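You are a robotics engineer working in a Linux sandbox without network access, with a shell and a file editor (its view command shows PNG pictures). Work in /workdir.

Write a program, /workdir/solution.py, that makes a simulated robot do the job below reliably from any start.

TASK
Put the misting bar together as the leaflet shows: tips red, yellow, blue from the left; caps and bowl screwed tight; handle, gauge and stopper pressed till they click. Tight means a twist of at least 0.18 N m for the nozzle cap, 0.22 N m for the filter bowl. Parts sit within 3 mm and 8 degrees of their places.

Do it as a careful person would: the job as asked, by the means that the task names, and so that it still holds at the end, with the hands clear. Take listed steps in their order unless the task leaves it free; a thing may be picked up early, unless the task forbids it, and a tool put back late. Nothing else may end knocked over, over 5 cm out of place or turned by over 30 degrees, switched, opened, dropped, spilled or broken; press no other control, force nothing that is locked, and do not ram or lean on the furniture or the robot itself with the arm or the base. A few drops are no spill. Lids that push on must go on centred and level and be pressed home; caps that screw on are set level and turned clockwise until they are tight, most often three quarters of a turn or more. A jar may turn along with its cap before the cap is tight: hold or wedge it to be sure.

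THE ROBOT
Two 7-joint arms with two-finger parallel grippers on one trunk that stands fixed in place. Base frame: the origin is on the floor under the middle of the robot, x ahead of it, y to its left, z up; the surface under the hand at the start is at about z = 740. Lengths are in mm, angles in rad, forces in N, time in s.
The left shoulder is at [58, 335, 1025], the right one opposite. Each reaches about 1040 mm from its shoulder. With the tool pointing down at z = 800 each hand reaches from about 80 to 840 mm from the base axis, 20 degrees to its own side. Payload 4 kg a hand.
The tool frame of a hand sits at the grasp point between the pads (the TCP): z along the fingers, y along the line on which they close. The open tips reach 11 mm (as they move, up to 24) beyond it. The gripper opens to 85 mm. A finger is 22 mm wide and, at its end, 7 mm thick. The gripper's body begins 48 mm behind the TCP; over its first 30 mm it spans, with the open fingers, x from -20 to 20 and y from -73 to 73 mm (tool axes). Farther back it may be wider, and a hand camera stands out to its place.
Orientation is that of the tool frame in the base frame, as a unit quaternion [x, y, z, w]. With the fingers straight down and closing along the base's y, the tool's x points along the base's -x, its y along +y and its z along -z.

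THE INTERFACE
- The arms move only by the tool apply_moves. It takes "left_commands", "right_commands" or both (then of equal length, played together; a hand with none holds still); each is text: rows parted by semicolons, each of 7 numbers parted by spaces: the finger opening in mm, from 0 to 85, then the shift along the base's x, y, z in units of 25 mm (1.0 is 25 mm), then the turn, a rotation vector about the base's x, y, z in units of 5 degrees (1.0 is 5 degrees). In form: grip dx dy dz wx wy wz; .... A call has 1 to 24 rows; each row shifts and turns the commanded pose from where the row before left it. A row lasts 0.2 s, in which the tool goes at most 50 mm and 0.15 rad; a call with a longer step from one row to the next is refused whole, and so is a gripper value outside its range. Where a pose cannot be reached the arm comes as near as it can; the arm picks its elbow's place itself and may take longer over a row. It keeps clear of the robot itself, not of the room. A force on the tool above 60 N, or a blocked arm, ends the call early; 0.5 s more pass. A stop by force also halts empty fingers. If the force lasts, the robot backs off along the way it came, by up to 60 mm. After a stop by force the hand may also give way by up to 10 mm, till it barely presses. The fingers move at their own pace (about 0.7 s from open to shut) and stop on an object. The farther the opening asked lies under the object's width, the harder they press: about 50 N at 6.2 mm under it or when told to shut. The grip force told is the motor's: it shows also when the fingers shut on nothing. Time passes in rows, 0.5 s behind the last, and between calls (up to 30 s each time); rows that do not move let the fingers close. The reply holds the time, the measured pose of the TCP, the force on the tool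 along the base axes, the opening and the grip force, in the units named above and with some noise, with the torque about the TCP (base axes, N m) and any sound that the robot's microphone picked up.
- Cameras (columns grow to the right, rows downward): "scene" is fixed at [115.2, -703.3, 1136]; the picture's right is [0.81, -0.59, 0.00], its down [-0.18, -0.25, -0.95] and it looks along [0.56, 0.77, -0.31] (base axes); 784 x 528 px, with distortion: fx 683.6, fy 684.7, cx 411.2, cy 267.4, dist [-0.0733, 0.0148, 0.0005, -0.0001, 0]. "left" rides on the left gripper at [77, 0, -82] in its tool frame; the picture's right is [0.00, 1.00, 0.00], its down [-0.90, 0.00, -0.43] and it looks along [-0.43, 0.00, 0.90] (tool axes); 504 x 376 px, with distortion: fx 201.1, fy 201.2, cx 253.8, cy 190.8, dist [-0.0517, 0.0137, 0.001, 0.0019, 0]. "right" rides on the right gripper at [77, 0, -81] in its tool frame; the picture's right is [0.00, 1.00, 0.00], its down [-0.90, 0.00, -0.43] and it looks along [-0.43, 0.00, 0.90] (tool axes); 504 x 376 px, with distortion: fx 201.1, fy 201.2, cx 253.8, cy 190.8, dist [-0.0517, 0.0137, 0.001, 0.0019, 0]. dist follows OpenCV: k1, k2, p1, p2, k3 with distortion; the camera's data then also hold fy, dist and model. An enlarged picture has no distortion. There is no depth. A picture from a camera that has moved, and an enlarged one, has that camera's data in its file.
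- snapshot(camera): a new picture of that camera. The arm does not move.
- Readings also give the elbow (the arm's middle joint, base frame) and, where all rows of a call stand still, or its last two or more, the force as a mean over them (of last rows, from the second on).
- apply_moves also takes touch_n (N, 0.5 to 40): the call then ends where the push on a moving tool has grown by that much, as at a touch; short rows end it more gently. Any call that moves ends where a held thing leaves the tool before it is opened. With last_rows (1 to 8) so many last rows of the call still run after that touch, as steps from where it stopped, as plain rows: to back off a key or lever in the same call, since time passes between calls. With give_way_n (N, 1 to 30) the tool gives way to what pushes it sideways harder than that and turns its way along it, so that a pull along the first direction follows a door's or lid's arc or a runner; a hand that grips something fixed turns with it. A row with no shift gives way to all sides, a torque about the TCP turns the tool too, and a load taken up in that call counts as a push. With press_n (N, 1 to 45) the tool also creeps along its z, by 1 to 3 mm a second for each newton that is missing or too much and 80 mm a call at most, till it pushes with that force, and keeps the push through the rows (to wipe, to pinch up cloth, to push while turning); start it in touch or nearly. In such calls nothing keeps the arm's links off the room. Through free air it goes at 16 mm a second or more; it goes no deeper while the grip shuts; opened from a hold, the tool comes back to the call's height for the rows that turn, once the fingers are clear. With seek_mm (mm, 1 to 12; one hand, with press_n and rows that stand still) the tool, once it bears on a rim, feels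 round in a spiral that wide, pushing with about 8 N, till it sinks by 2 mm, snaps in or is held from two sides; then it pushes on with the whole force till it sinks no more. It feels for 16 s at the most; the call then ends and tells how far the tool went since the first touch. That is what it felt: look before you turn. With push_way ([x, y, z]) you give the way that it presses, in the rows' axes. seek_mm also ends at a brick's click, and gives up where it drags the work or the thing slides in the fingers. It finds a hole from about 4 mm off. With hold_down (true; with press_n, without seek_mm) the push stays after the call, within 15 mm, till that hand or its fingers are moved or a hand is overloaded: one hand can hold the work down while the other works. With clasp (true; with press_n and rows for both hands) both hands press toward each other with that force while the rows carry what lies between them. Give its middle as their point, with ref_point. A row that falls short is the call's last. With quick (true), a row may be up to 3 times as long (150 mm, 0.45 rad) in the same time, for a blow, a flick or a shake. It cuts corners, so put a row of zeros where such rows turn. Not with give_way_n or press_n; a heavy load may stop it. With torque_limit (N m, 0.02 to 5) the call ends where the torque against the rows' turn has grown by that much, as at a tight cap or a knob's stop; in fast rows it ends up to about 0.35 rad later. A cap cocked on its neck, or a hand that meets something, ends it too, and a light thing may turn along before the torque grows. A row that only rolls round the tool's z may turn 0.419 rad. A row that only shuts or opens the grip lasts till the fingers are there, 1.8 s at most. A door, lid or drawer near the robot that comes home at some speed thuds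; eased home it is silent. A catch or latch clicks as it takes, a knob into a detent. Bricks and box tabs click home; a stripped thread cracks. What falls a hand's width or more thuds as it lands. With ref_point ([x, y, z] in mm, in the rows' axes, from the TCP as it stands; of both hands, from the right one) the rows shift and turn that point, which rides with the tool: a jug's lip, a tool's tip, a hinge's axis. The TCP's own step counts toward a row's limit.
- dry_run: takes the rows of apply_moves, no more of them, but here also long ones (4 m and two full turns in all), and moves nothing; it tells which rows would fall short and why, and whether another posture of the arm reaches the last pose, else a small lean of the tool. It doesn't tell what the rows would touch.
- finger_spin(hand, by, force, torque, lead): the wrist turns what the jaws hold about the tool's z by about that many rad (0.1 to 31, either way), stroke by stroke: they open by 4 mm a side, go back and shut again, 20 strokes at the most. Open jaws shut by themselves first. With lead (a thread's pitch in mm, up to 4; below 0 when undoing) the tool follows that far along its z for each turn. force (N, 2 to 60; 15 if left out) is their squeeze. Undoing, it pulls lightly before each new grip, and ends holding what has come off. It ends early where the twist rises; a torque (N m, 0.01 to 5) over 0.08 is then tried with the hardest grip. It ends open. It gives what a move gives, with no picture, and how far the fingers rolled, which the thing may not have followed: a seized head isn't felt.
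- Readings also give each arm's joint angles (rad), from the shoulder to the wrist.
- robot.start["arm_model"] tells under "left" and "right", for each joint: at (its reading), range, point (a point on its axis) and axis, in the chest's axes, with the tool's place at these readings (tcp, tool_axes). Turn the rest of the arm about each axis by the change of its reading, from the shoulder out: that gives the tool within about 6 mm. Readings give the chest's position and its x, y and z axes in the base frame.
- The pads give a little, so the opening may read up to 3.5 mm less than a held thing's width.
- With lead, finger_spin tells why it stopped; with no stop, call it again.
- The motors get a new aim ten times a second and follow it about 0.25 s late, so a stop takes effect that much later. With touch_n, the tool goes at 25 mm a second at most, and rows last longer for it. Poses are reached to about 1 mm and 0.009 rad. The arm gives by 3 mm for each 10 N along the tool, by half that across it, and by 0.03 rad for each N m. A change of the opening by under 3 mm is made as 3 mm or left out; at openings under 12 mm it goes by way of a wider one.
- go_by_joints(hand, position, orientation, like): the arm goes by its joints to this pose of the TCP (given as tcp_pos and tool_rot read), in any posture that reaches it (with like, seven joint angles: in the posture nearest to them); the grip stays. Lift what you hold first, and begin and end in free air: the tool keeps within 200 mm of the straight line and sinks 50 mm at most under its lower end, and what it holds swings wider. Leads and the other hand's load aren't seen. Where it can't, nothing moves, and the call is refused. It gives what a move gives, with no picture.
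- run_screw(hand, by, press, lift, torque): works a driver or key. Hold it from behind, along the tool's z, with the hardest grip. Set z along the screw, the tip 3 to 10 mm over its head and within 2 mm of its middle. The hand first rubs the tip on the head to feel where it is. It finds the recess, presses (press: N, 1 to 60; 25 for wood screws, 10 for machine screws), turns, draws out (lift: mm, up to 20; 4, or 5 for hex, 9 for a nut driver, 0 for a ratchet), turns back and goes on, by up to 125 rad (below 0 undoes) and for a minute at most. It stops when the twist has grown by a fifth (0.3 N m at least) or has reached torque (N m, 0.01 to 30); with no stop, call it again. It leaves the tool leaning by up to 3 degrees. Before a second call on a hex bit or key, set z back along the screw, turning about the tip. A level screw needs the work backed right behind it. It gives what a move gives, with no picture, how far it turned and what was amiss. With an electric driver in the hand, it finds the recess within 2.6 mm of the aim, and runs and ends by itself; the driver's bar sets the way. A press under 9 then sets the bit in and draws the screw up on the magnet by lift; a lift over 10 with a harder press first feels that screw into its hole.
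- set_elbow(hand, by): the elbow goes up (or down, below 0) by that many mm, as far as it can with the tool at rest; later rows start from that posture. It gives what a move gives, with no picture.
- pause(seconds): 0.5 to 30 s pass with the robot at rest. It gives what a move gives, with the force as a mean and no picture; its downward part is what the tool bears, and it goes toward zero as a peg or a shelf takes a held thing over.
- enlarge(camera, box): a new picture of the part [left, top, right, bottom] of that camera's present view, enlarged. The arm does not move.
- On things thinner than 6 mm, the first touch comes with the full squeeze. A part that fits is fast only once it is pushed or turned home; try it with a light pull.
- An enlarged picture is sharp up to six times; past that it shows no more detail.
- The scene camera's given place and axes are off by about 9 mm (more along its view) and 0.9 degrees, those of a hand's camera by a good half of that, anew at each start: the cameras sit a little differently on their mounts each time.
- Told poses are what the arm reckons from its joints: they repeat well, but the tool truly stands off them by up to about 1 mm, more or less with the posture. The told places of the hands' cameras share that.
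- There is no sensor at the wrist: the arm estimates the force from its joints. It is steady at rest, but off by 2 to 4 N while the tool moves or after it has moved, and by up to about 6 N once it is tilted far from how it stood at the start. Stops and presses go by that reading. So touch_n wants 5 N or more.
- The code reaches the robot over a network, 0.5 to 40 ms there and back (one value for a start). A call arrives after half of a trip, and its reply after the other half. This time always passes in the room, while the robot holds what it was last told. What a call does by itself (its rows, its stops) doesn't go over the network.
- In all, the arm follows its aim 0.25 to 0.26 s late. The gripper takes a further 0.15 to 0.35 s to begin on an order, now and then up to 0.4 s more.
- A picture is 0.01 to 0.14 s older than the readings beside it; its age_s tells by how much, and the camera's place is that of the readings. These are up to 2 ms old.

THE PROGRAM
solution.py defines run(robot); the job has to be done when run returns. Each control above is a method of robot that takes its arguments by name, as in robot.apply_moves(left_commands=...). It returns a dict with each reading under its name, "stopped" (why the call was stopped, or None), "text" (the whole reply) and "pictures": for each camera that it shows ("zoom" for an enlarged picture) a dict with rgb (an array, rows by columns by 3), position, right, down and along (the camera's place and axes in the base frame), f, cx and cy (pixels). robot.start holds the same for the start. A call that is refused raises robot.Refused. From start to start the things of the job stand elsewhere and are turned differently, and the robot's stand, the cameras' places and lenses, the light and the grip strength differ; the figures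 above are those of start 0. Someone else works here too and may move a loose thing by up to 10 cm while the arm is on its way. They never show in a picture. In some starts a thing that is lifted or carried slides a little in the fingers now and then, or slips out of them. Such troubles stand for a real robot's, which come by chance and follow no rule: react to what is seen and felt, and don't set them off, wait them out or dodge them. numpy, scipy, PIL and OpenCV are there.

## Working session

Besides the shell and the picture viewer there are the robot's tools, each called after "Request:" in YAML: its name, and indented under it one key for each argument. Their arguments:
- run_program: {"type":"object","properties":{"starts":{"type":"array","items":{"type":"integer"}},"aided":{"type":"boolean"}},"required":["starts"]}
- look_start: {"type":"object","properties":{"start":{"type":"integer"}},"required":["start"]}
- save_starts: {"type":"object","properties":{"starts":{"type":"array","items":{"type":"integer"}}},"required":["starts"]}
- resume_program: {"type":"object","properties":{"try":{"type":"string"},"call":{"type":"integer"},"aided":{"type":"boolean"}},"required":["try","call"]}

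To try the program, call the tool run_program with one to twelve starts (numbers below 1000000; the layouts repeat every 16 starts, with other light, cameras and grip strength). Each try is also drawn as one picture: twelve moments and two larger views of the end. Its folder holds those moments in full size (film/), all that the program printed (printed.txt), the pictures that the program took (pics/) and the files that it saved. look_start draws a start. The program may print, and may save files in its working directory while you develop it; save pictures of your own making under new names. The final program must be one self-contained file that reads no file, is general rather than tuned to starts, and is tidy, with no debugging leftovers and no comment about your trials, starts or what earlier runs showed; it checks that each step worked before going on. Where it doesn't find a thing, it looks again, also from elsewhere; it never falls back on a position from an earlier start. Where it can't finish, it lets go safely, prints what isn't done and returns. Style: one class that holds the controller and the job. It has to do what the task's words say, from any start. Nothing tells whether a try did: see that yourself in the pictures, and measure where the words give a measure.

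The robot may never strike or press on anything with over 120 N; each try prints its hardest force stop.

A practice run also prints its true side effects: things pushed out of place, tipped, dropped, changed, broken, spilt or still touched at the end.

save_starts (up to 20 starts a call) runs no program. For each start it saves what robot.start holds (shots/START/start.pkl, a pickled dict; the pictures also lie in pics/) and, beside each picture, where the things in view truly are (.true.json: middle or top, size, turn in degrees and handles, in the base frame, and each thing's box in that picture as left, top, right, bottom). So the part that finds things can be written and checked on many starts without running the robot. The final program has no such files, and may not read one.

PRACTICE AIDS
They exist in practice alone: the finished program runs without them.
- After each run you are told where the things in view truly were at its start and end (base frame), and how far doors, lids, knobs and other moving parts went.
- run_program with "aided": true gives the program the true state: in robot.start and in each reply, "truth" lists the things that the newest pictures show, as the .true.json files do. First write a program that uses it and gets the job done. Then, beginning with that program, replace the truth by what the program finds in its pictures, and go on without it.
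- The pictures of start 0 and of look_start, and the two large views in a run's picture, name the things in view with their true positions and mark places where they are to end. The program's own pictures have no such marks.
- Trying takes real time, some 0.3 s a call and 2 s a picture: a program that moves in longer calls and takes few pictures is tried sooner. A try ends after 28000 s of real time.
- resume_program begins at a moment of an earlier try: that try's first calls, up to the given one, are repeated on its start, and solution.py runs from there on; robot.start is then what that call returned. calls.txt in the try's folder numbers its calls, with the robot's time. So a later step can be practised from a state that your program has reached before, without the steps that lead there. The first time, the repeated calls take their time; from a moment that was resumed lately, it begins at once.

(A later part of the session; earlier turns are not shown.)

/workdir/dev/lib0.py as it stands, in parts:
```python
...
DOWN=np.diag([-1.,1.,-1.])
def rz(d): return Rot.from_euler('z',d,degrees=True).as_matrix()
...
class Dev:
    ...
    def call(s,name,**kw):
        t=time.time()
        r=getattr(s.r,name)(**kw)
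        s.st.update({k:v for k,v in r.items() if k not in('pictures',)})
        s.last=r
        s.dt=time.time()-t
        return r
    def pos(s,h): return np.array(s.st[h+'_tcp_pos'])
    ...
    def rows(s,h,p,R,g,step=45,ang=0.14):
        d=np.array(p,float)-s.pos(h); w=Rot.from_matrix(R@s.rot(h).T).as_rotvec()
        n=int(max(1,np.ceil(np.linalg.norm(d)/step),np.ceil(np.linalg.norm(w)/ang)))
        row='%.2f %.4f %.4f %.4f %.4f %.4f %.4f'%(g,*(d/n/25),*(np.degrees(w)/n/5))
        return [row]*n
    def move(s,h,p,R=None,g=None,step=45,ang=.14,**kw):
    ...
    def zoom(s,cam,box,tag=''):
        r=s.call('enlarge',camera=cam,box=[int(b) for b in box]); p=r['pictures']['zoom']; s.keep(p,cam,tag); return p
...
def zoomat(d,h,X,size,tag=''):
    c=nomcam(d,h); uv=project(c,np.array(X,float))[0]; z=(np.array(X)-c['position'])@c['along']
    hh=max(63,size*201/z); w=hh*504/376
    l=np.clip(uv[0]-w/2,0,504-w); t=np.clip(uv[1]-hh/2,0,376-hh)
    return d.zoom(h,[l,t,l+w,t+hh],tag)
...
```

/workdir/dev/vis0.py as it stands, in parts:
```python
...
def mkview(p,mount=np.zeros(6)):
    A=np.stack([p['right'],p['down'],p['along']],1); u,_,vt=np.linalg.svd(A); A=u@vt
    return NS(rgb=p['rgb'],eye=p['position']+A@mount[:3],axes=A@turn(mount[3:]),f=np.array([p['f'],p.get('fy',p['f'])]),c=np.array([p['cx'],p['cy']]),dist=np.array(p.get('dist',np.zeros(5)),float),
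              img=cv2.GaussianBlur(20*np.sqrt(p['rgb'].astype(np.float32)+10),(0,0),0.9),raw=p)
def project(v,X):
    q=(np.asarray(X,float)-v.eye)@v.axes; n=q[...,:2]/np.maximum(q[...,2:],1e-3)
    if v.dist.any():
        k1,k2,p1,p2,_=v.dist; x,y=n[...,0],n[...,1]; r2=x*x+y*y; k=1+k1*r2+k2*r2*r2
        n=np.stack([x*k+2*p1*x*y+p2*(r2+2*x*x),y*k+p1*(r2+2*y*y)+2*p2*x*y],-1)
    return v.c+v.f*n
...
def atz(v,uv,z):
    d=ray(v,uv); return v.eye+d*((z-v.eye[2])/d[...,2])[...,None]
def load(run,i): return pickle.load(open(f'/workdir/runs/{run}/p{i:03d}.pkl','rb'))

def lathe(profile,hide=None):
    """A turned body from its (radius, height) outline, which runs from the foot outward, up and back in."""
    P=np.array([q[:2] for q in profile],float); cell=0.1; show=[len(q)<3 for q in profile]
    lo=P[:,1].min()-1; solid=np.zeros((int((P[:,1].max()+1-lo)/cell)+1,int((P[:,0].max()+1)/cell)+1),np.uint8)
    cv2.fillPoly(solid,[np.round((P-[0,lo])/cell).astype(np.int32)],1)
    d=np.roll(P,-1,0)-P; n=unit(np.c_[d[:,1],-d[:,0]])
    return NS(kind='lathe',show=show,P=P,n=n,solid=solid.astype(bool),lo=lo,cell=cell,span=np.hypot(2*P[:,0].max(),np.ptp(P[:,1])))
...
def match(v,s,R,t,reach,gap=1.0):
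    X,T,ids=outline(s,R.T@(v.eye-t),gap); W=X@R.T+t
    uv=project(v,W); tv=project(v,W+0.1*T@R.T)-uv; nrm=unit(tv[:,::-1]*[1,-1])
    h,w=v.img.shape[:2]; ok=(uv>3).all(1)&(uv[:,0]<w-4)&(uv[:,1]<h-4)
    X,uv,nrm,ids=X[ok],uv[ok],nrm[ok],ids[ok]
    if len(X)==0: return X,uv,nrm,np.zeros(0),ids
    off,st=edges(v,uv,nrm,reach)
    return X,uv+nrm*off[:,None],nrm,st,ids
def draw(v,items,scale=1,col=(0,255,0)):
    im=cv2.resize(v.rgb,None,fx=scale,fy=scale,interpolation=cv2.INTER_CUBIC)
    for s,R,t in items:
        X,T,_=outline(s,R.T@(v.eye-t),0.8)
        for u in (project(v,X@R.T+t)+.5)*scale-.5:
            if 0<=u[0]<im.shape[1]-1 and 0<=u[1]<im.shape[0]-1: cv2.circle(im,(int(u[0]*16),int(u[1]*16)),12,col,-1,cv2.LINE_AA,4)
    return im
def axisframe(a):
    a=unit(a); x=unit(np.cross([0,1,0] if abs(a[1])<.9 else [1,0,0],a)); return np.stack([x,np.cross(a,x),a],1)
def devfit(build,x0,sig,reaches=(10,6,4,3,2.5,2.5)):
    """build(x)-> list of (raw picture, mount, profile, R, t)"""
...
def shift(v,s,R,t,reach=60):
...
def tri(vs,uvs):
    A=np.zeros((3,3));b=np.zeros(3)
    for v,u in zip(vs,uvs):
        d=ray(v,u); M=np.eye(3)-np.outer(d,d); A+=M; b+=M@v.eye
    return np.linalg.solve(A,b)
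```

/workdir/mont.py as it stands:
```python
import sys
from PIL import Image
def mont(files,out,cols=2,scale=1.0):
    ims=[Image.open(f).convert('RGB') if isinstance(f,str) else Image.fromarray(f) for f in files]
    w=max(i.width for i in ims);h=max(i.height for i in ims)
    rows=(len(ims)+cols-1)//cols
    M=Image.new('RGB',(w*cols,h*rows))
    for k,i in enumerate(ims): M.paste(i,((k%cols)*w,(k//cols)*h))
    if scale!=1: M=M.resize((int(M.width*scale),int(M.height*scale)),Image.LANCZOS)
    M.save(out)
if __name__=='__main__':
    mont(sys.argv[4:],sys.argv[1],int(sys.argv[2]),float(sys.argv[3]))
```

View /workdir/v/a.png

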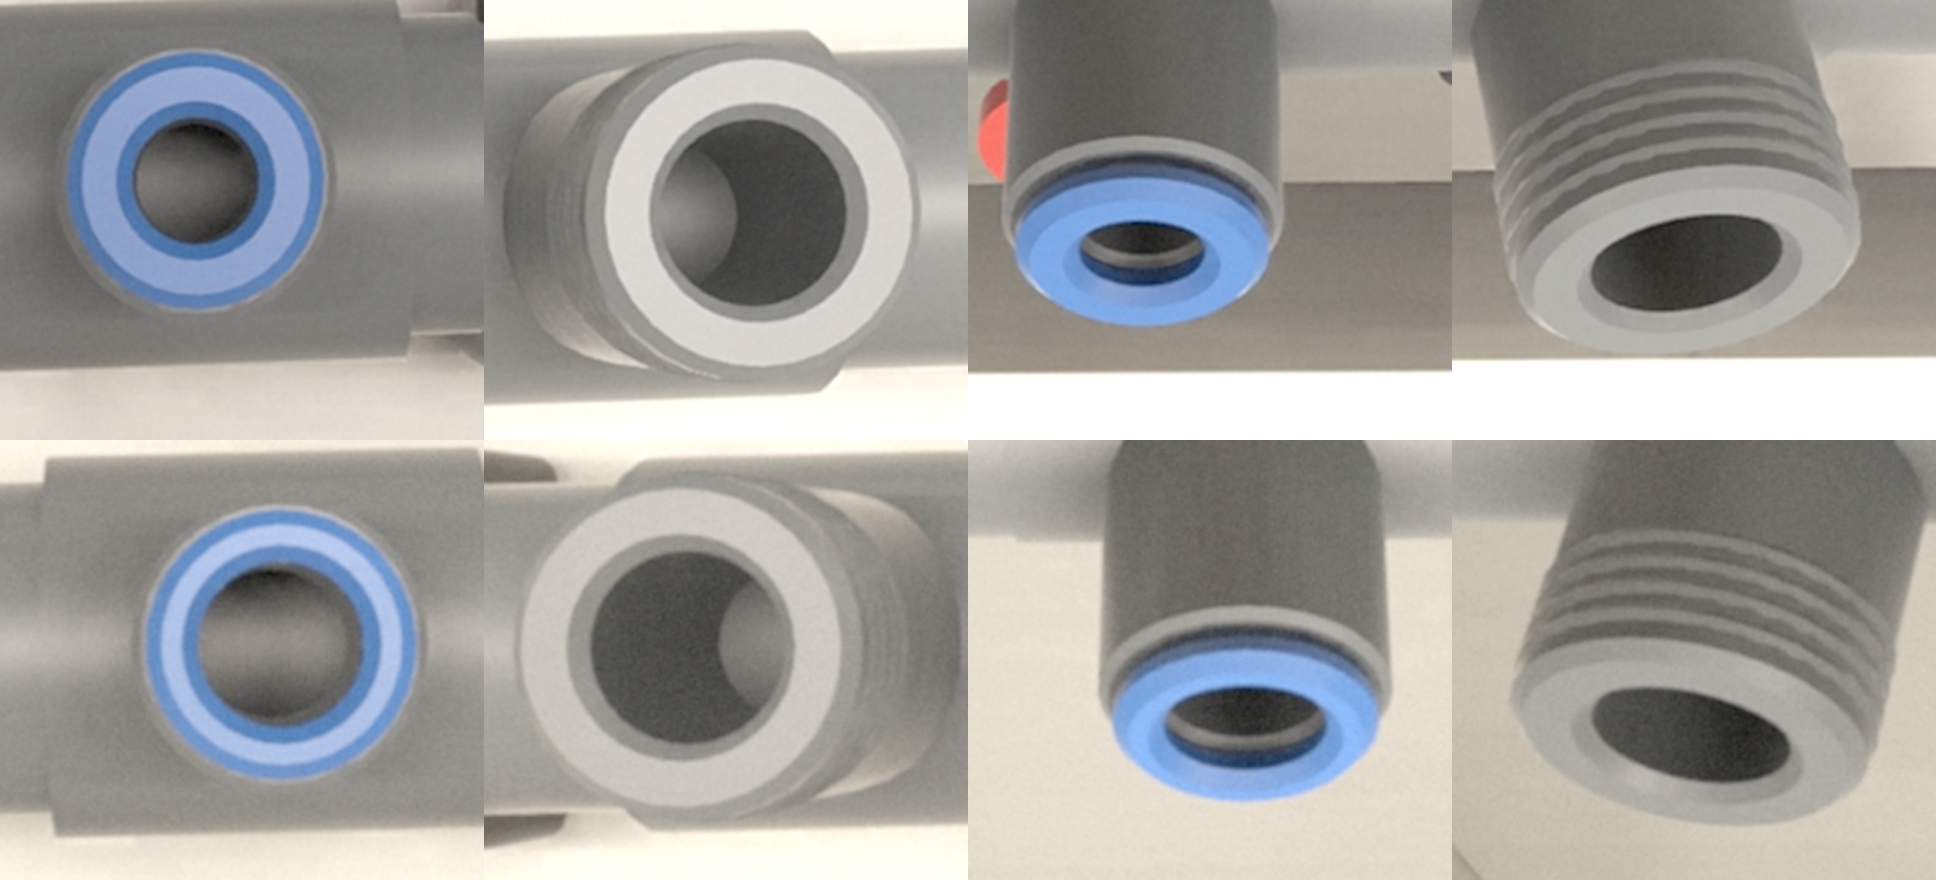

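```bash
cd /workdir; cat >> dev/vis0.py <<'EOF'
def fit1(v,s,R,t,reaches=(8,5,3,2.5),sig=(10,10,10)):
    t0=np.array(t,float);t=t0.copy()
    for reach in reaches:
        X,uv,nrm,st,_=match(v,s,R,t,reach,.7); k=st>0; X,uv,nrm,w0=X[k],uv[k],nrm[k],np.minimum(st[k],12)/12
        for it in range(3):
            f=lambda t:((project(v,X@R.T+t)-uv)*nrm).sum(1)
            r=f(t);J=np.stack([(f(t+e*.01)-r)/.01 for e in np.eye(3)],1); w=w0/(1+(r/(reach*.3))**2)
            t=t-np.linalg.solve(J.T@(J*w[:,None])+np.diag(1/np.array(sig)**2.),J.T@(w*r)+(t-t0)/np.array(sig)**2)
    return t,np.median(abs(r))
EOF
cat > t5.py <<'EOF'
import sys; sys.path.insert(0,'dev')
from vis0 import *
from mont import mont
np.set_printoptions(precision=2,suppress=True,linewidth=150)
run='005_start0'; I=np.eye(3)
def ring(q): return [(q[3],-2.5),(q[0],-2.5),(q[0],-q[4]),(q[1],0),(q[2],0),(q[3],-q[5])]
def port(q): return [(q[3],-12,0),(q[0],-12,0),(q[0],-q[4]),(q[1],0),(q[2],0),(q[3],-q[5])]
for hand,A,B,X0,X1,m0,rq in (('right',range(0,24,3),range(1,24,3),[595.3,-145,802.8],[593.5,-87,805],[4.8,.5,1,.4,.3,0],[8.3,7.4,5,4,.9,1]),('left',range(36,68,4),range(37,68,4),[586.7,138.7,803.3],[588.8,68,805],[.66,1.5,4,.2,.4,-.4],[8.3,7.4,6,5,.9,1])):
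    PA=[load(run,i) for i in A];PB=[load(run,i) for i in B]; pq=[11,9.8,7,6,1.2,1]
    m=np.r_[m0[:3],np.radians(m0[3:])]; obs=[]
    for j,(PP,pr,X) in enumerate(((PA,ring(rq),X0),(PB,port(pq),X1))):
        for p in PP:
            v=mkview(p,m); t=atz(v,shift(v,lathe(pr),I,np.array(X)),X[2]); t,e=fit1(v,lathe(pr),I,t)
            obs.append((p,j,project(v,t),np.linalg.norm(t-v.eye),e))
    def res(x,show=False):
        out=[]
        for p,j,uv,dist,e in obs:
            v=mkview({**p,'rgb':p['rgb'][:2,:2]},x[:6]); X=x[6+3*j:9+3*j]
            r=(project(v,X)-uv)/v.f*dist; out.append(r)
            if show: print(j,r,round(dist-np.linalg.norm(X-v.eye),1),round(dist),round(e,2))
        return np.concatenate(out)
    s=least_squares(res,np.r_[m,X0,X1],x_scale=[1,1,1,.01,.01,.01]+[1]*6,loss='soft_l1',f_scale=.2)
    res(s.x,True); print(hand,s.x[:3],np.degrees(s.x[3:6]),s.x[6:])
    def build(x):
        m=np.r_[x[:3],np.radians(x[3:6])]
        return [(p,m,ring(x[12:18]),I,x[6:9]) for p in PA]+[(p,m,port(x[18:24]),I,x[9:12]) for p in PB]
    x=np.r_[s.x[:3],np.degrees(s.x[3:6]),s.x[6:],rq,pq]
    x,sd=devfit(build,x,[5]*3+[1]*3+[10]*6+[.3]*12,(3,3,3,3))
    print(hand,x,sd,sep='\n')
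EOF
time python3 t5.py
```

```text
0 [ 0.1  -0.34] -4.2 166 0.7
0 [-0.05 -0.09] -2.1 172 0.62
0 [-0.19 -0.  ] -4.1 260 0.47
0 [-0.02  0.32] -3.6 166 0.79
0 [-0.08 -0.04] -2.1 167 0.7
0 [0.78 0.08] -3.4 169 0.46
0 [-0.41  0.01] -2.9 168 0.43
0 [ 0.29 -0.01] -6.6 324 0.51
1 [ 0.13 -0.38] -1.3 177 0.27
1 [-0.02  0.03] -0.7 203 0.3
1 [-0.25  0.12] -0.9 285 0.37
1 [0.11 0.4 ] -0.5 158 0.27
1 [-0.05  0.05] -0.3 152 0.17
1 [ 0.85 -0.04] -1.2 179 0.47
1 [-0.39 -0.04] -1.1 177 0.14
1 [ 0.02 -0.05] -1.6 332 0.37
right [ 5.48  0.58 -6.09] [0.39 0.26 1.16] [ 595.34 -144.88  803.05  595.05  -84.5   805.92]
rms 1.32 med 0.81 found [0.91, 1.0, 1.0, 0.99, 0.99, 0.73, 1.0, 0.99, 0.89, 0.98, 1.0, 0.95, 0.98, 0.69, 0.97, 0.98]
right
[   5.43    0.62   -5.43    0.41    0.25    1.17  595.34 -144.83  803.17  595.08  -84.66  805.82    8.38    7.46    5.11    4.1     1.24    1.11
   10.88    9.87    6.98    6.01    1.23    1.12]
[0.1  0.09 0.62 0.02 0.03 0.22 0.04 0.04 0.1  0.24 0.23 0.14 0.04 0.05 0.05 0.04 0.12 0.14 0.05 0.05 0.04 0.04 0.1  0.11]
0 [ 0.05 -0.01] -4.6 160 0.66
0 [ 0.11 -0.09] -3.9 158 0.57
0 [-0.23  0.04] -5.8 246 0.43
0 [ 0.16 -0.22] -4.2 161 0.53
0 [-0.16 -0.05] -3.2 162 0.38
0 [0.03 0.32] -4.8 162 0.66
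0 [-0.11  0.07] -3.6 160 0.37
0 [ 0.11 -0.06] -7.2 317 0.5
1 [-0.04  0.06] -2.9 174 0.42
1 [-0.03 -0.08] -2.6 196 0.42
1 [0.01 0.04] -2.3 279 0.49
1 [ 0.17 -0.04] -2.6 152 0.34
1 [-0.    0.02] -2.7 142 0.18
1 [ 0.01 -0.01] -0.4 180 0.52
1 [-0.14  0.08] -3.5 171 0.21
1 [0.01 0.01] -2.5 328 0.42
left [ 0.45  1.43 -0.26] [ 0.2   0.47 -0.42] [586.87 138.83 803.83 588.98  65.78 805.77]
rms 1.04 med 0.54 found [0.94, 0.99, 0.96, 0.93, 0.99, 0.97, 1.0, 0.99, 0.97, 0.96, 0.97, 0.93, 0.94, 0.94, 0.89, 0.98]
left
[  0.45   1.43   0.     0.21   0.46  -0.59 586.78 138.81 803.91 589.17  65.86 805.83   8.48   7.53   6.18   5.14   1.31   1.04  11.04   9.99   7.08
   6.06   1.11   1.09]
[0.09 0.07 0.49 0.02 0.03 0.13 0.03 0.03 0.09 0.14 0.2  0.11 0.03 0.04 0.04 0.04 0.11 0.11 0.04 0.04 0.04 0.04 0.08 0.09]
real	0m3.527s
user	0m4.229s
sys	0m0.549s
```

```bash
cd /workdir; cat > t7.py <<'EOF'
import sys; sys.path.insert(0,'dev')
from vis0 import *
from mont import mont
np.set_printoptions(precision=2,suppress=True,linewidth=170)
run='005_start0'; I=np.eye(3)
M={'right':np.r_[5.3,.6,-3,np.radians([.4,.27,.3])],'left':np.r_[.45,1.43,0,np.radians([.21,.46,-.5])]}
FL=np.diag([1,-1,-1.])
def strainer(q): return [(0,0),(q[0],0),(q[1],q[2]),(q[1],q[3],0),(q[4],q[3]),(q[4],q[5]-.8),(q[4]-.8,q[5]),(q[6]+.8,q[5]),(q[6],q[5]-.8),(q[6],q[3],0),(0,q[3])]
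def tip(q): return [(0,0),(q[0],0),(q[1],q[2]),(q[1],q[3],0),(q[4],q[3]),(q[4],q[5]),(q[6],q[5],0),(q[6],q[7]),(q[8],24),(0,24)]
def cap(q): return [(q[5],0,0),(q[0],0),(q[0],q[1],0),(q[2],q[1],0),(q[2],q[6]-.8),(q[2]-.8,q[6]),(q[3]+.8,q[6]),(q[3],q[6]-.8),(q[3],q[4],0),(q[5],q[4],0)]
def cart(q): return [(q[1],0),(q[0],0),(q[0],q[2]),(q[0]-.3,q[2]+.1,0),(q[0]-.3,58-q[2]-.1,0),(q[0],58-q[2]),(q[0],57.4),(q[0]-.6,58),(q[1]+q[3],58),(q[1],58-q[3])]
def gauge(q): return [(0,0),(q[0],0),(q[1],q[2]),(q[1],q[3],0),(q[4],q[3]),(q[4],42),(q[5],42),(q[6],42),(0,42)]
def stopper(q): return [(0,0),(q[0],0),(q[1],q[2]),(q[1],q[3],0),(q[4],q[3]),(q[4],32-q[5]),(q[4]-q[5],32),(0,32)]
def bowl(q): return [(q[1],0),(q[0]-1,0),(q[0],1),(q[0],q[2]),(q[3],q[2],0),(q[3],q[4]),(0,q[4]),(0,q[2],0),(q[1],q[2],0)]
def seal(q): return [(q[1],1),(q[1]+1,0),(q[0]-1,0),(q[0],1),(q[0],3),(q[0]-1,4),(q[1]+1,4),(q[1],3)]
def head(q): return [(0,-50),(q[0],-50,0),(q[0],-q[1]),(q[2],-q[1],0),(q[2],-1.5),(q[2]-1.5,0),(q[3],0,0),(q[3],q[4]),(q[5],q[6]),(0,q[6])]
def lie(yaw,t=90): return axisframe([np.sin(np.radians(t))*np.cos(np.radians(yaw)),np.sin(np.radians(t))*np.sin(np.radians(yaw)),np.cos(np.radians(t))])
jobs={
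'strainer':(strainer,[3.5,5,2.5,18,8.5,28,4],[((24,25),[543,-130,740],0,0),((32,33),[383,-138,740],0,0)]),
'tip':(tip,[1.8,3.3,3.5,7,9,9.5,6.3,21,4],[((26,27),[645,-151,764],0,180),((28,29),[611,-242,740],0,0),((34,),[615,6,752],0,0)]),
'cap':(cap,[16.3,19,16,7.3,20,11.5,25],[((30,31),[434,-225,740],0,0)]),
'cart':(cart,[13.2,6,3,1],[((72,73),[441,227,740],0,0)]),
'gauge':(gauge,[3,4.5,3,25,21,19,2],[((78,79),[493,350,740],0,0)]),
'stopper':(stopper,[2.3,3.7,3,16,7.5,1],[((80,81),[479,268,747.5],14,90)]),
'bowl':(bowl,[25,21,17,22,76],[((74,75),[461,587,765],-10,91)]),
'seal':(seal,[24.3,19.5],[((70,71),[706,384,774],0,0)]),
'head':(head,[25,12,19.5,5.5,14,3.5,18],[((68,69),[582,290,812],0,0)]),
}
ims=[]
for name in sys.argv[1:] or jobs:
    fn,q0,inst=jobs[name]; x0=list(q0); sg=[.7]*len(q0); PP=[]
    for ids,t,yaw,tilt in inst:
        ps=[load(run,i) for i in ids]; PP.append(ps)
        vs=[mkview(p,M[p['cam']]) for p in ps]; uvs=[shift(v,lathe(fn(q0)),lie(yaw,tilt),np.array(t,float),60 if name!='head' else 120) for v in vs]
        t1=tri(vs,uvs) if len(vs)>1 else atz(vs[0],uvs[0],t[2]); print(name,t,t1)
        x0+=list(t1)+[yaw,tilt]; sg+=[3,3,3]+([5,2] if 0<tilt<180 else [1e-3,1e-3])
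    def build(x):
        n=len(q0); return [(p,M[p['cam']],fn(x[:n]),lie(*x[n+5*j+3:n+5*j+5]),x[n+5*j:n+5*j+3]) for j,ps in enumerate(PP) for p in ps]
    x,sd=devfit(build,x0,sg,(12,8,6,4,3,3))
    print(x[:len(q0)],x[len(q0):]); print('  sd',sd[:len(q0)])
    for p,m,pr,R,t in build(x)[:4 if name=='tip' else 2]: ims.append(draw(mkview(p,m),[(lathe(pr),R,t)]))
mont(ims,'v/a.png',4)
EOF
time python3 t7.py
```

```text
strainer [543, -130, 740] [ 545.68 -129.39  735.41]
strainer [383, -138, 740] [ 384.43 -137.74  735.67]
rms 1.63 med 1.09 found [0.76, 0.92, 0.7, 0.89]
[ 3.37  4.85  2.16 18.66  8.55 27.8   3.88] [ 545.56 -129.84  736.15    0.     -0.    384.45 -138.07  736.72   -0.      0.  ]
  sd [0.39 0.14 0.47 0.37 0.05 0.35 0.08]
tip [645, -151, 764] [ 647.29 -150.74  760.7 ]
tip [611, -242, 740] [ 612.8  -241.01  735.82]
tip [615, 6, 752] [616.49   6.86 752.  ]
rms 1.42 med 0.74 found [0.62, 0.75, 0.97, 0.55, 0.95]
[ 2.02  2.83  3.41  6.31  8.9   9.18  6.89 21.56  3.98] [ 647.22 -150.92  760.26    0.    180.    612.45 -240.46  736.31    0.      0.    616.6     6.88  749.35    0.      0.  ]
  sd [0.22 0.16 0.46 0.26 0.05 0.26 0.09 0.39 0.07]
cap [434, -225, 740] [ 436.22 -224.41  735.3 ]
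rms 1.49 med 0.93 found [0.77, 0.99]
[16.14 19.   15.92  6.93 20.   11.5  24.32] [ 436.34 -224.92  736.8     0.      0.  ]
  sd [0.09 0.7  0.05 0.07 0.7  0.7  0.24]
cart [441, 227, 740] [440.5  226.4  739.56]
rms 1.15 med 0.75 found [0.98, 0.93]
[13.74  6.39  2.38  0.4 ] [440.6  226.23 739.35  -0.    -0.  ]
  sd [0.04 0.09 0.17 0.12]
gauge [493, 350, 740] [492.68 350.49 739.39]
rms 0.85 med 0.48 found [0.8, 0.98]
[ 3.18  4.66  2.85 24.84 20.99 18.9   1.87] [492.69 350.39 739.62   0.     0.  ]
  sd [0.33 0.17 0.44 0.19 0.07 0.07 0.18]
stopper [479, 268, 747.5] [478.96 267.66 747.21]
rms 0.81 med 0.41 found [0.94, 0.98]
[ 2.32  3.91  2.74 15.99  7.34  1.59] [479.75 266.43 746.84  18.43  89.37]
  sd [0.22 0.08 0.25 0.15 0.08 0.2 ]
bowl [461, 587, 765] [461.11 587.94 764.48]
rms 1.45 med 0.73 found [0.98, 0.91]
[24.95 21.29 15.85 23.14 74.14] [461.32 587.47 764.46 -10.08  92.77]
  sd [0.1  0.22 0.11 0.1  0.2 ]
seal [706, 384, 774] [706.34 383.79 773.56]
rms 0.99 med 0.4 found [0.98, 0.92]
[24.42 19.35] [706.45 383.89 772.91  -0.     0.  ]
  sd [0.04 0.04]
head [582, 290, 812] [582.33 281.15 808.15]
rms 0.91 med 0.46 found [0.98, 0.88]
[24.91 12.29 19.16  5.78 14.01  3.69 17.43] [582.3  280.67 807.89   0.    -0.  ]
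  sd [0.06 0.14 0.05 0.11 0.52 0.19 0.34]
real	0m5.328s
user	0m5.150s
sys	0m0.338s
```

View /workdir/v/a.png

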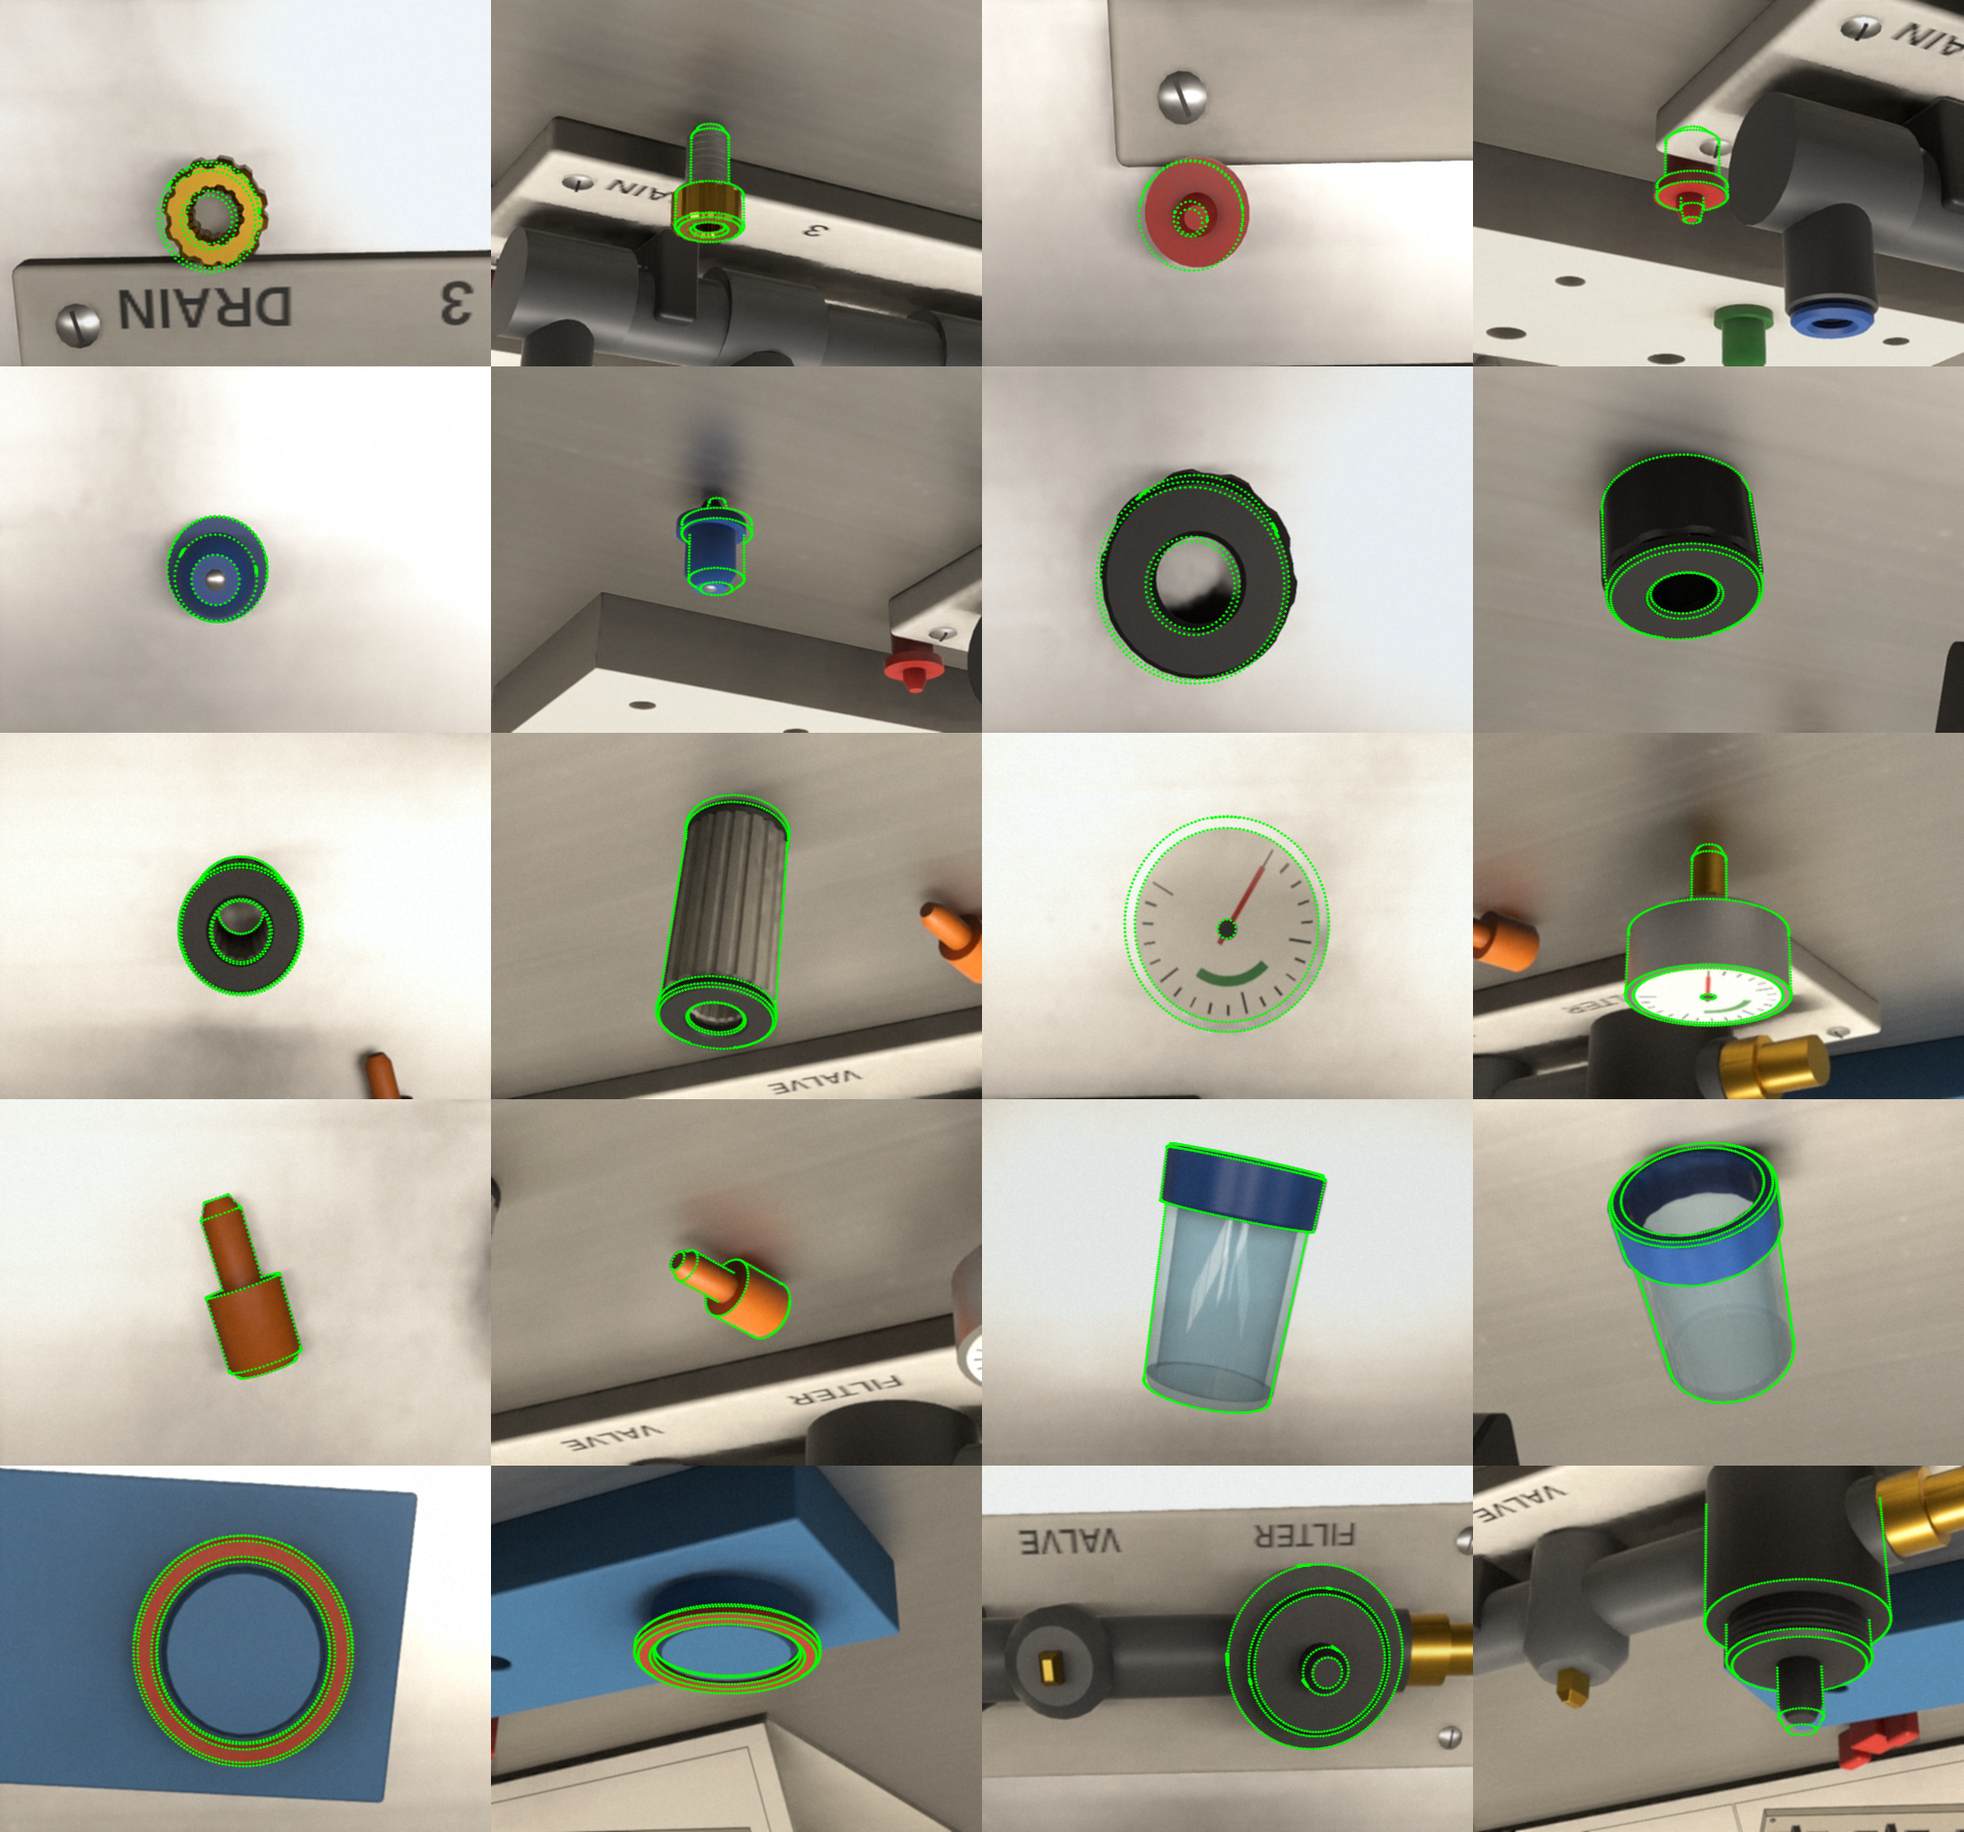

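```bash
cd /workdir; cat > t8.py <<'EOF'
exec(open('t7.py').read().split('ims=[]')[0])
def ring(q): return [(q[3],-2.5),(q[0],-2.5),(q[0],-q[4]),(q[1],0),(q[2],0),(q[3],-q[5])]
def port(q): return [(q[3],-12,0),(q[0],-12,0),(q[0],-q[4]),(q[1],0),(q[2],0),(q[3],-q[5])]
m=np.r_[5.43,.62,-5.43,np.radians([.41,.25,1.17])]
items=[(range(0,24,3),ring([8.45,7.5,5.1,4.1,1.2,1.1]),[595.3,-144.9,803.3],0),(range(1,24,3),port([11,10,7,6,1.1,1.1]),[595,-84.6,805.8],0),
((24,25),strainer([3.5,5,2.5,18.5,8.55,28,4]),[543,-130,740],0),((32,33),strainer([3.5,5,2.5,18.5,8.55,28,4]),[383,-138,740],0),
((26,27),tip([2,3,3.4,6.3,9,9.2,6.5,21.5,4]),[645,-151,764],180),((28,29),tip([2,3,3.4,6.3,9,9.2,6.5,21.5,4]),[611,-242,740],0),((30,31),cap([16.2,19,16,7,20,11.5,25]),[434,-225,740],0)]
obs=[]
for j,(ids,pr,X,tilt) in enumerate(items):
    for i in ids:
        p=load(run,i); v=mkview(p,m); R=lie(0,tilt); t=atz(v,shift(v,lathe(pr),R,np.array(X,float)),X[2]); t,e=fit1(v,lathe(pr),R,t,sig=(10,10,.5))
        c=R@[0,0,14 if j>1 else 0]; obs.append((p,j,project(v,t+c),c,np.linalg.norm(t+c-v.eye)))
def res(x,show=False):
    out=[]
    for p,j,uv,c,dist in obs:
        v=mkview({**p,'rgb':p['rgb'][:2,:2]},x[:6]); X=x[6+3*j:9+3*j]
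        r=(project(v,X+c)-uv)/v.f*dist; out.append(r)
        if show: print(j,r,p['tcp'],np.round(p['joints'],1))
    return np.concatenate(out)
s=least_squares(res,np.r_[m,np.ravel([it[2] for it in items])],x_scale=[1,1,1,.01,.01,.01]+[1]*21)
res(s.x,True); print(s.x[:3],np.degrees(s.x[3:6]),s.x[6:].reshape(-1,3))
EOF
python3 t8.py
```

```text
0 [ 0.   -0.38] [ 600.8 -149.9  868. ] [-0.1  0.9 -0.9  1.3  0.7  1.2  2.3]
0 [-0.14 -0.16] [ 598.6 -147.4  869. ] [-0.2  1.5 -1.9  1.3  1.6  1.9  3.1]
0 [-0.23  0.02] [ 573.1 -175.6  951.3] [-0.3  1.2 -1.8  1.3  1.3  1.8  2.8]
0 [-0.08  0.25] [ 599.8 -153.2  868.6] [-0.2  1.2 -1.4  1.3  1.2  1.6  1.3]
0 [-0.09 -0.07] [ 596.5 -154.4  869. ] [-0.2  1.2 -1.3  1.3  1.1  1.5  0.6]
0 [0.62 0.15] [ 565.2 -150.6  861.8] [-0.3  1.1 -1.4  2.   1.7  1.2  1.4]
0 [-0.39 -0.06] [ 630.9 -151.   860.5] [ 0.2  1.4 -0.7  0.2  0.5  2.   2.8]
0 [0.27 0.09] [ 532.6 -150.6 1013.3] [-0.1  0.6 -0.8  1.3  0.4  1.4  2.4]
1 [ 0.08 -0.46] [ 600.8 -149.9  868. ] [-0.1  0.9 -0.9  1.3  0.7  1.2  2.3]
1 [-0.14 -0.26] [ 598.6 -147.4  869. ] [-0.2  1.5 -1.9  1.3  1.6  1.9  3.1]
1 [-0.3   0.01] [ 573.1 -175.6  951.3] [-0.3  1.2 -1.8  1.3  1.3  1.8  2.8]
1 [-0.03  0.32] [ 599.8 -153.2  868.6] [-0.2  1.2 -1.4  1.3  1.2  1.6  1.3]
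1 [-0.09 -0.1 ] [ 596.5 -154.4  869. ] [-0.2  1.2 -1.3  1.3  1.1  1.5  0.6]
1 [1.11 0.45] [ 565.2 -150.6  861.8] [-0.3  1.1 -1.4  2.   1.7  1.2  1.4]
1 [-0.62  0.16] [ 630.9 -151.   860.5] [ 0.2  1.4 -0.7  0.2  0.5  2.   2.8]
1 [-0.02 -0.03] [ 532.6 -150.6 1013.3] [-0.1  0.6 -0.8  1.3  0.4  1.4  2.4]
2 [-0.15  0.08] [ 602.2 -129.6  871.1] [ 0.   0.9 -0.7  1.2  0.6  1.2  2.4]
2 [ 0.18 -0.01] [ 408.5 -209.   843.2] [-0.6  0.8 -1.2  2.5  2.   0.7  1.4]
3 [-0.27  0.15] [ 441.1 -138.5  872.1] [-0.3  0.9 -1.3  1.8  0.9  1.2  1.8]
3 [ 0.32 -0.06] [ 322.5 -187.2  853.8] [-0.5  0.6 -1.4  2.5  1.5  0.7  1.4]
4 [-0.07  0.04] [ 702.8 -151.8  869.5] [ 0.   1.2 -1.1  0.7  0.9  1.5  2.5]
4 [ 0.09 -0.01] [ 510.2 -230.   841. ] [-0.7  0.8 -1.1  2.2  1.8  0.5  1.9]
5 [ 0.21 -0.12] [ 669.7 -241.5  869.4] [-0.2  1.1 -1.1  1.   0.9  1.4  2.5]
5 [-0.25  0.01] [ 475.5 -320.4  840.5] [-1.   0.9 -1.2  2.3  1.7  0.5  2.2]
6 [ 0.08 -0.04] [ 492.1 -225.1  868.9] [-0.4  0.9 -1.2  1.8  0.9  1.1  2.1]
6 [-0.09  0.02] [ 362.2 -279.1  849.3] [-0.9  0.8 -1.5  2.5  1.5  0.7  1.8]
[ 5.47  0.57 -5.95] [ 0.43  0.24 -1.06] [[ 595.17 -144.99  803.24]
 [ 592.77  -84.67  805.08]
 [ 543.65 -130.5   737.38]
 [ 382.81 -138.76  737.74]
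 [ 645.54 -151.57  761.68]
 [ 611.19 -241.85  737.64]
 [ 434.41 -225.47  737.58]]
```

```bash
cd /workdir; cat >> dev/lib0.py <<'EOF'
def tipz(o): return 11+np.sqrt(57.5**2-(o/2-5.5)**2)-44
def show(d,h,tag=''):
    s=d.st; print('   ',tag,'t',s['time'],'pos',s[h+'_tcp_pos'],'F',s[h+'_contact_force'],'T',s[h+'_ft_torque'],'open',s[h+'_opening'],s[h+'_grip_force'],'| stop:',d.last['stopped'],'|',[l for l in d.last['text'].split('\n') if not l.startswith(('left_','right_','chest','time'))],'real %.1f'%d.dt)
def cmd(d,h,rows,tag='',**kw):
    d.grip[h]=rows[-1][0]
    r=d.call('apply_moves',**{h+'_commands':';'.join('%.2f %.4f %.4f %.4f %.4f %.4f %.4f'%(q[0],*(np.array(q[1:4])/25),*(np.array((list(q[4:])+[0,0,0])[:3])/5)) for q in rows)},**kw); show(d,h,tag); return r
def truth(d,name,near):
    c=[t for t in d.last.get('truth',[]) if name in t['name']]
    c.sort(key=lambda t:np.linalg.norm(np.array(t['centre'])-near))
    print('    truth',{k:v for k,v in c[0].items() if k not in('box','size')} if c else None)
EOF
cat > dev/e3.py <<'EOF'
def run(robot):
    d=Dev(robot); h='right'
    sc=robot.start['pictures']['scene']
    P=np.array([420,-330,1030.]); los=P-sc['position']; az=np.degrees(np.arctan2(los[1],los[0]))
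    for yaw,g in ((az-90,85),(az-90,30),(az,30),(az,85)):
        d.move(h,P,rz(yaw-(0 if yaw<0 else 0))@DOWN,g); cmd(d,h,[(g,0,0,0)])
        for dz,hh in ((20,150),(110,330)):
            u=project(sc,P+[0,0,dz])[0]; t=max(0,u[1]-hh/2); d.zoom('scene',[u[0]-hh*.75,t,u[0]+hh*.75,t+hh],str((d.pos(h),yaw,g)))
    for g in (30,0):
        d.move(h,[420,-330,790],DOWN,g); cmd(d,h,[(g,0,0,-5)]*8,'table',touch_n=6); cmd(d,h,[(g,0,0,0)]*2); cmd(d,h,[(g,0,0,30)])
    N3=np.array([593.4,-84.7,806])
    def cycle(name,xy,top,depth,w,hgt,seat,force):
        z=top-depth+tipz(w); X=np.array([*xy,top])
        d.move(h,[*xy,z+60],DOWN,w+14); zoomat(d,h,X,50,name+' pre')
        d.move(h,[*xy,z],DOWN,step=20); cmd(d,h,[(w-force,0,0,0)],'close'); zoomat(d,h,X-[0,0,8],50,name+' closed')
        zs=seat+hgt-depth+tipz(w)
        d.move(h,[*xy,zs+30],DOWN); d.move(h,[*N3[:2],zs+30],DOWN); zoomat(d,h,[*N3[:2],seat+22],60,name+' hover'); truth(d,name,N3)
        print('expected tcp z',zs)
        cmd(d,h,[(w-force,0,0,-4)]*10,'down',touch_n=6); cmd(d,h,[(w-force,0,0,0)]*2,'rest'); zoomat(d,h,[*N3[:2],seat+12],60,name+' in'); truth(d,name,N3)
    cycle('strainer',(383,-138),768,9,17,28,806-18.5,3)
    cmd(d,h,[(35,0,0,0),(35,0,0,20),(35,0,0,20)],'release'); zoomat(d,h,N3,60,'done'); truth(d,'strainer',N3)
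    cycle('blue',(611,-242),764,11,13,24,815.5-6.3,3)
    cmd(d,h,[(35,0,0,0),(35,0,0,20),(35,0,0,20)],'release'); zoomat(d,h,N3+[0,0,15],60,'done'); truth(d,'blue',N3)
    cycle('cap',(434,-225),765,16,33,25,803,3)
    for i in range(2):
        d.call('finger_spin',hand=h,by=3.0,force=20,torque=0.25,lead=2); show(d,h,'spin'); zoomat(d,h,N3+[0,0,15],60,'done'); truth(d,'cap',N3)
EOF
cat dev/lib0.py dev/e3.py > solution.py
```

```text
(no output)
```

Request:
run_program:
  starts: [0]
  aided: true

```text
start 0: the program ran to its end; ended at 88 s after 65 calls; force stops 0; side effects: none; picture: runs/006_start0/film.png
truly, at the start (base frame, mm): nozzle strainer middle [543.0, -130.0, 754.0], turned -3.0 degrees; nozzle strainer middle [856.0, -126.0, 754.0], turned 141.0 degrees; nozzle strainer middle [383.0, -138.0, 754.0], turned -40.0 degrees; red spray tip middle [645.0, -151.0, 752.0], turned -160.0 degrees; yellow spray tip middle [615.0, 6.0, 764.0], turned -42.0 degrees; blue spray tip middle [611.0, -242.0, 752.0], turned -110.0 degrees; sealing ring middle [706.0, 384.0, 776.0], turned -93.0 degrees; filter cartridge middle [441.0, 227.0, 769.0], turned 106.0 degrees; nozzle cap middle [434.0, -225.0, 752.0], turned 179.0 degrees; nozzle cap middle [667.0, -343.0, 752.0], turned -79.0 degrees; nozzle cap middle [485.0, 52.0, 752.0], turned -56.0 degrees; filter bowl middle [499.0, 581.0, 764.0], turned 80.0 degrees; valve handle middle [786.0, 223.0, 749.0], turned -148.0 degrees; pressure gauge middle [493.0, 350.0, 761.0], turned -75.0 degrees; drain stopper middle [495.0, 272.0, 747.0], turned -161.0 degrees; green spray tip middle [699.0, -103.0, 770.0], turned -88.0 degrees
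truly, at the end (base frame, mm): nozzle strainer middle [543.0, -130.0, 754.0], turned -3.0 degrees; nozzle strainer middle [856.0, -126.0, 754.0], turned 141.0 degrees; nozzle strainer middle [593.0, -85.0, 802.0], turned -37.0 degrees; red spray tip middle [645.0, -151.0, 752.0], turned -160.0 degrees; yellow spray tip middle [615.0, 6.0, 764.0], turned -42.0 degrees; blue spray tip middle [645.0, -23.0, 748.0], turned -107.0 degrees; sealing ring middle [706.0, 384.0, 776.0], turned -93.0 degrees; filter cartridge middle [441.0, 227.0, 769.0], turned 106.0 degrees; nozzle cap middle [594.0, -84.0, 814.0], turned -163.0 degrees; nozzle cap middle [667.0, -343.0, 752.0], turned -79.0 degrees; nozzle cap middle [485.0, 52.0, 752.0], turned -56.0 degrees; filter bowl middle [499.0, 581.0, 764.0], turned 80.0 degrees; valve handle middle [786.0, 223.0, 749.0], turned -148.0 degrees; pressure gauge middle [493.0, 350.0, 761.0], turned -75.0 degrees; drain stopper middle [495.0, 272.0, 747.0], turned -161.0 degrees; green spray tip middle [699.0, -103.0, 770.0], turned -88.0 degrees
 -0.4 -1. ] [ 0.11  0.   -0.23] F [0.5, 1.0, 0.0] stopped None t 50.6 real 3.7 []
pic 18 right cap pre (376, 504, 3) f 1197.4 real 0.7
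move right [ 434.  -225.   772.4] err [ 0.  -0.2 -0.1] [0.   0.34 0.23] F [0.8, 1.0, 1.4] stopped None t 51.9 real 2.5 []
    close t 53.1 pos [434.0, -225.2, 772.4] F [0.8, 0.8, 1.3] T [-0.15, 0.2, 0.26] open 32.0 18.7 | stop: None | ["right joints allow a turn about the tool's z of: [6.283, -1.396]"] real 3.6
pic 19 right cap closed (376, 504, 3) f 893.0 real 0.8
move right [ 434.  -225.   865.4] err [0.5 0.1 0.3] [-0.11 -0.23 -0.11] F [1.5, 0.5, -1.0] stopped None t 54.5 real 4.7 []
move right [593.4 -84.7 865.4] err [-0.1 -0.2 -0.4] [ 0.   -0.11  0.  ] F [-0.1, 0.7, 0.2] stopped None t 56.2 real 5.6 []
pic 20 right cap hover (376, 504, 3) f 888.9 real 0.7
    truth {'name': 'nozzle cap', 'centre': [594.0, -85.0, 845.0], 'yaw': 179.0, 'tilt': 0, 'foot_top_z': [832.0, 857.0]}
expected tcp z 835.4380191006028
    down t 58.8 pos [593.4, -84.1, 837.4] F [-0.5, 1.5, 0.9] T [-0.25, -0.19, 0.14] open 32.0 18.8 | stop: stopped in row 9 (right hand): the force on the tool changed by as much as was asked; the commanded pose now lies on the row's line, as far along as the tool got | ["right joints allow a turn about the tool's z of: [6.283, -1.047]", "stopped in row 9 (right hand): the force on the tool changed by as much as was asked; the commanded pose now lies on the row's line, as far along as the tool got"] real 7.8
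    rest t 59.7 pos [593.4, -84.1, 837.4] F [-0.3, 4.6, -0.1] T [-0.36, -0.19, 0.11] open 32.0 18.3 | stop: None | ["right joints allow a turn about the tool's z of: [6.283, -1.047]"] real 3.3
pic 21 right cap in (376, 504, 3) f 787.3 real 0.7
    truth {'name': 'nozzle cap', 'centre': [594.0, -84.0, 816.0], 'yaw': -179.0, 'tilt': 0, 'foot_top_z': [804.0, 829.0]}
    spin t 69.3 pos [593.0, -84.9, 836.9] F [0.6, 0.9, 0.5] T [-0.14, 0.17, 0.03] open 48.1 0.0 | stop: None | ['fingers rolled: 3.002', 'strokes: 2'] real 30.5
pic 22 right done (376, 504, 3) f 744.6 real 1.2
    truth {'name': 'nozzle cap', 'centre': [594.0, -84.0, 815.0], 'yaw': 8.0, 'tilt': 0, 'foot_top_z': [803.0, 828.0]}
    spin t 87.5 pos [594.5, -84.5, 836.8] F [-0.2, 1.4, 0.4] T [-0.25, -0.13, 0.05] open 48.1 0.0 | stop: None | ['fingers rolled: 3.002', 'strokes: 3'] real 50.1
pic 23 right done (376, 504, 3) f 750.3 real 1.3
    truth {'name': 'nozzle cap', 'centre': [594.0, -84.0, 814.0], 'yaw': -163.0, 'tilt': 0, 'foot_top_z': [802.0, 827.0]}
```

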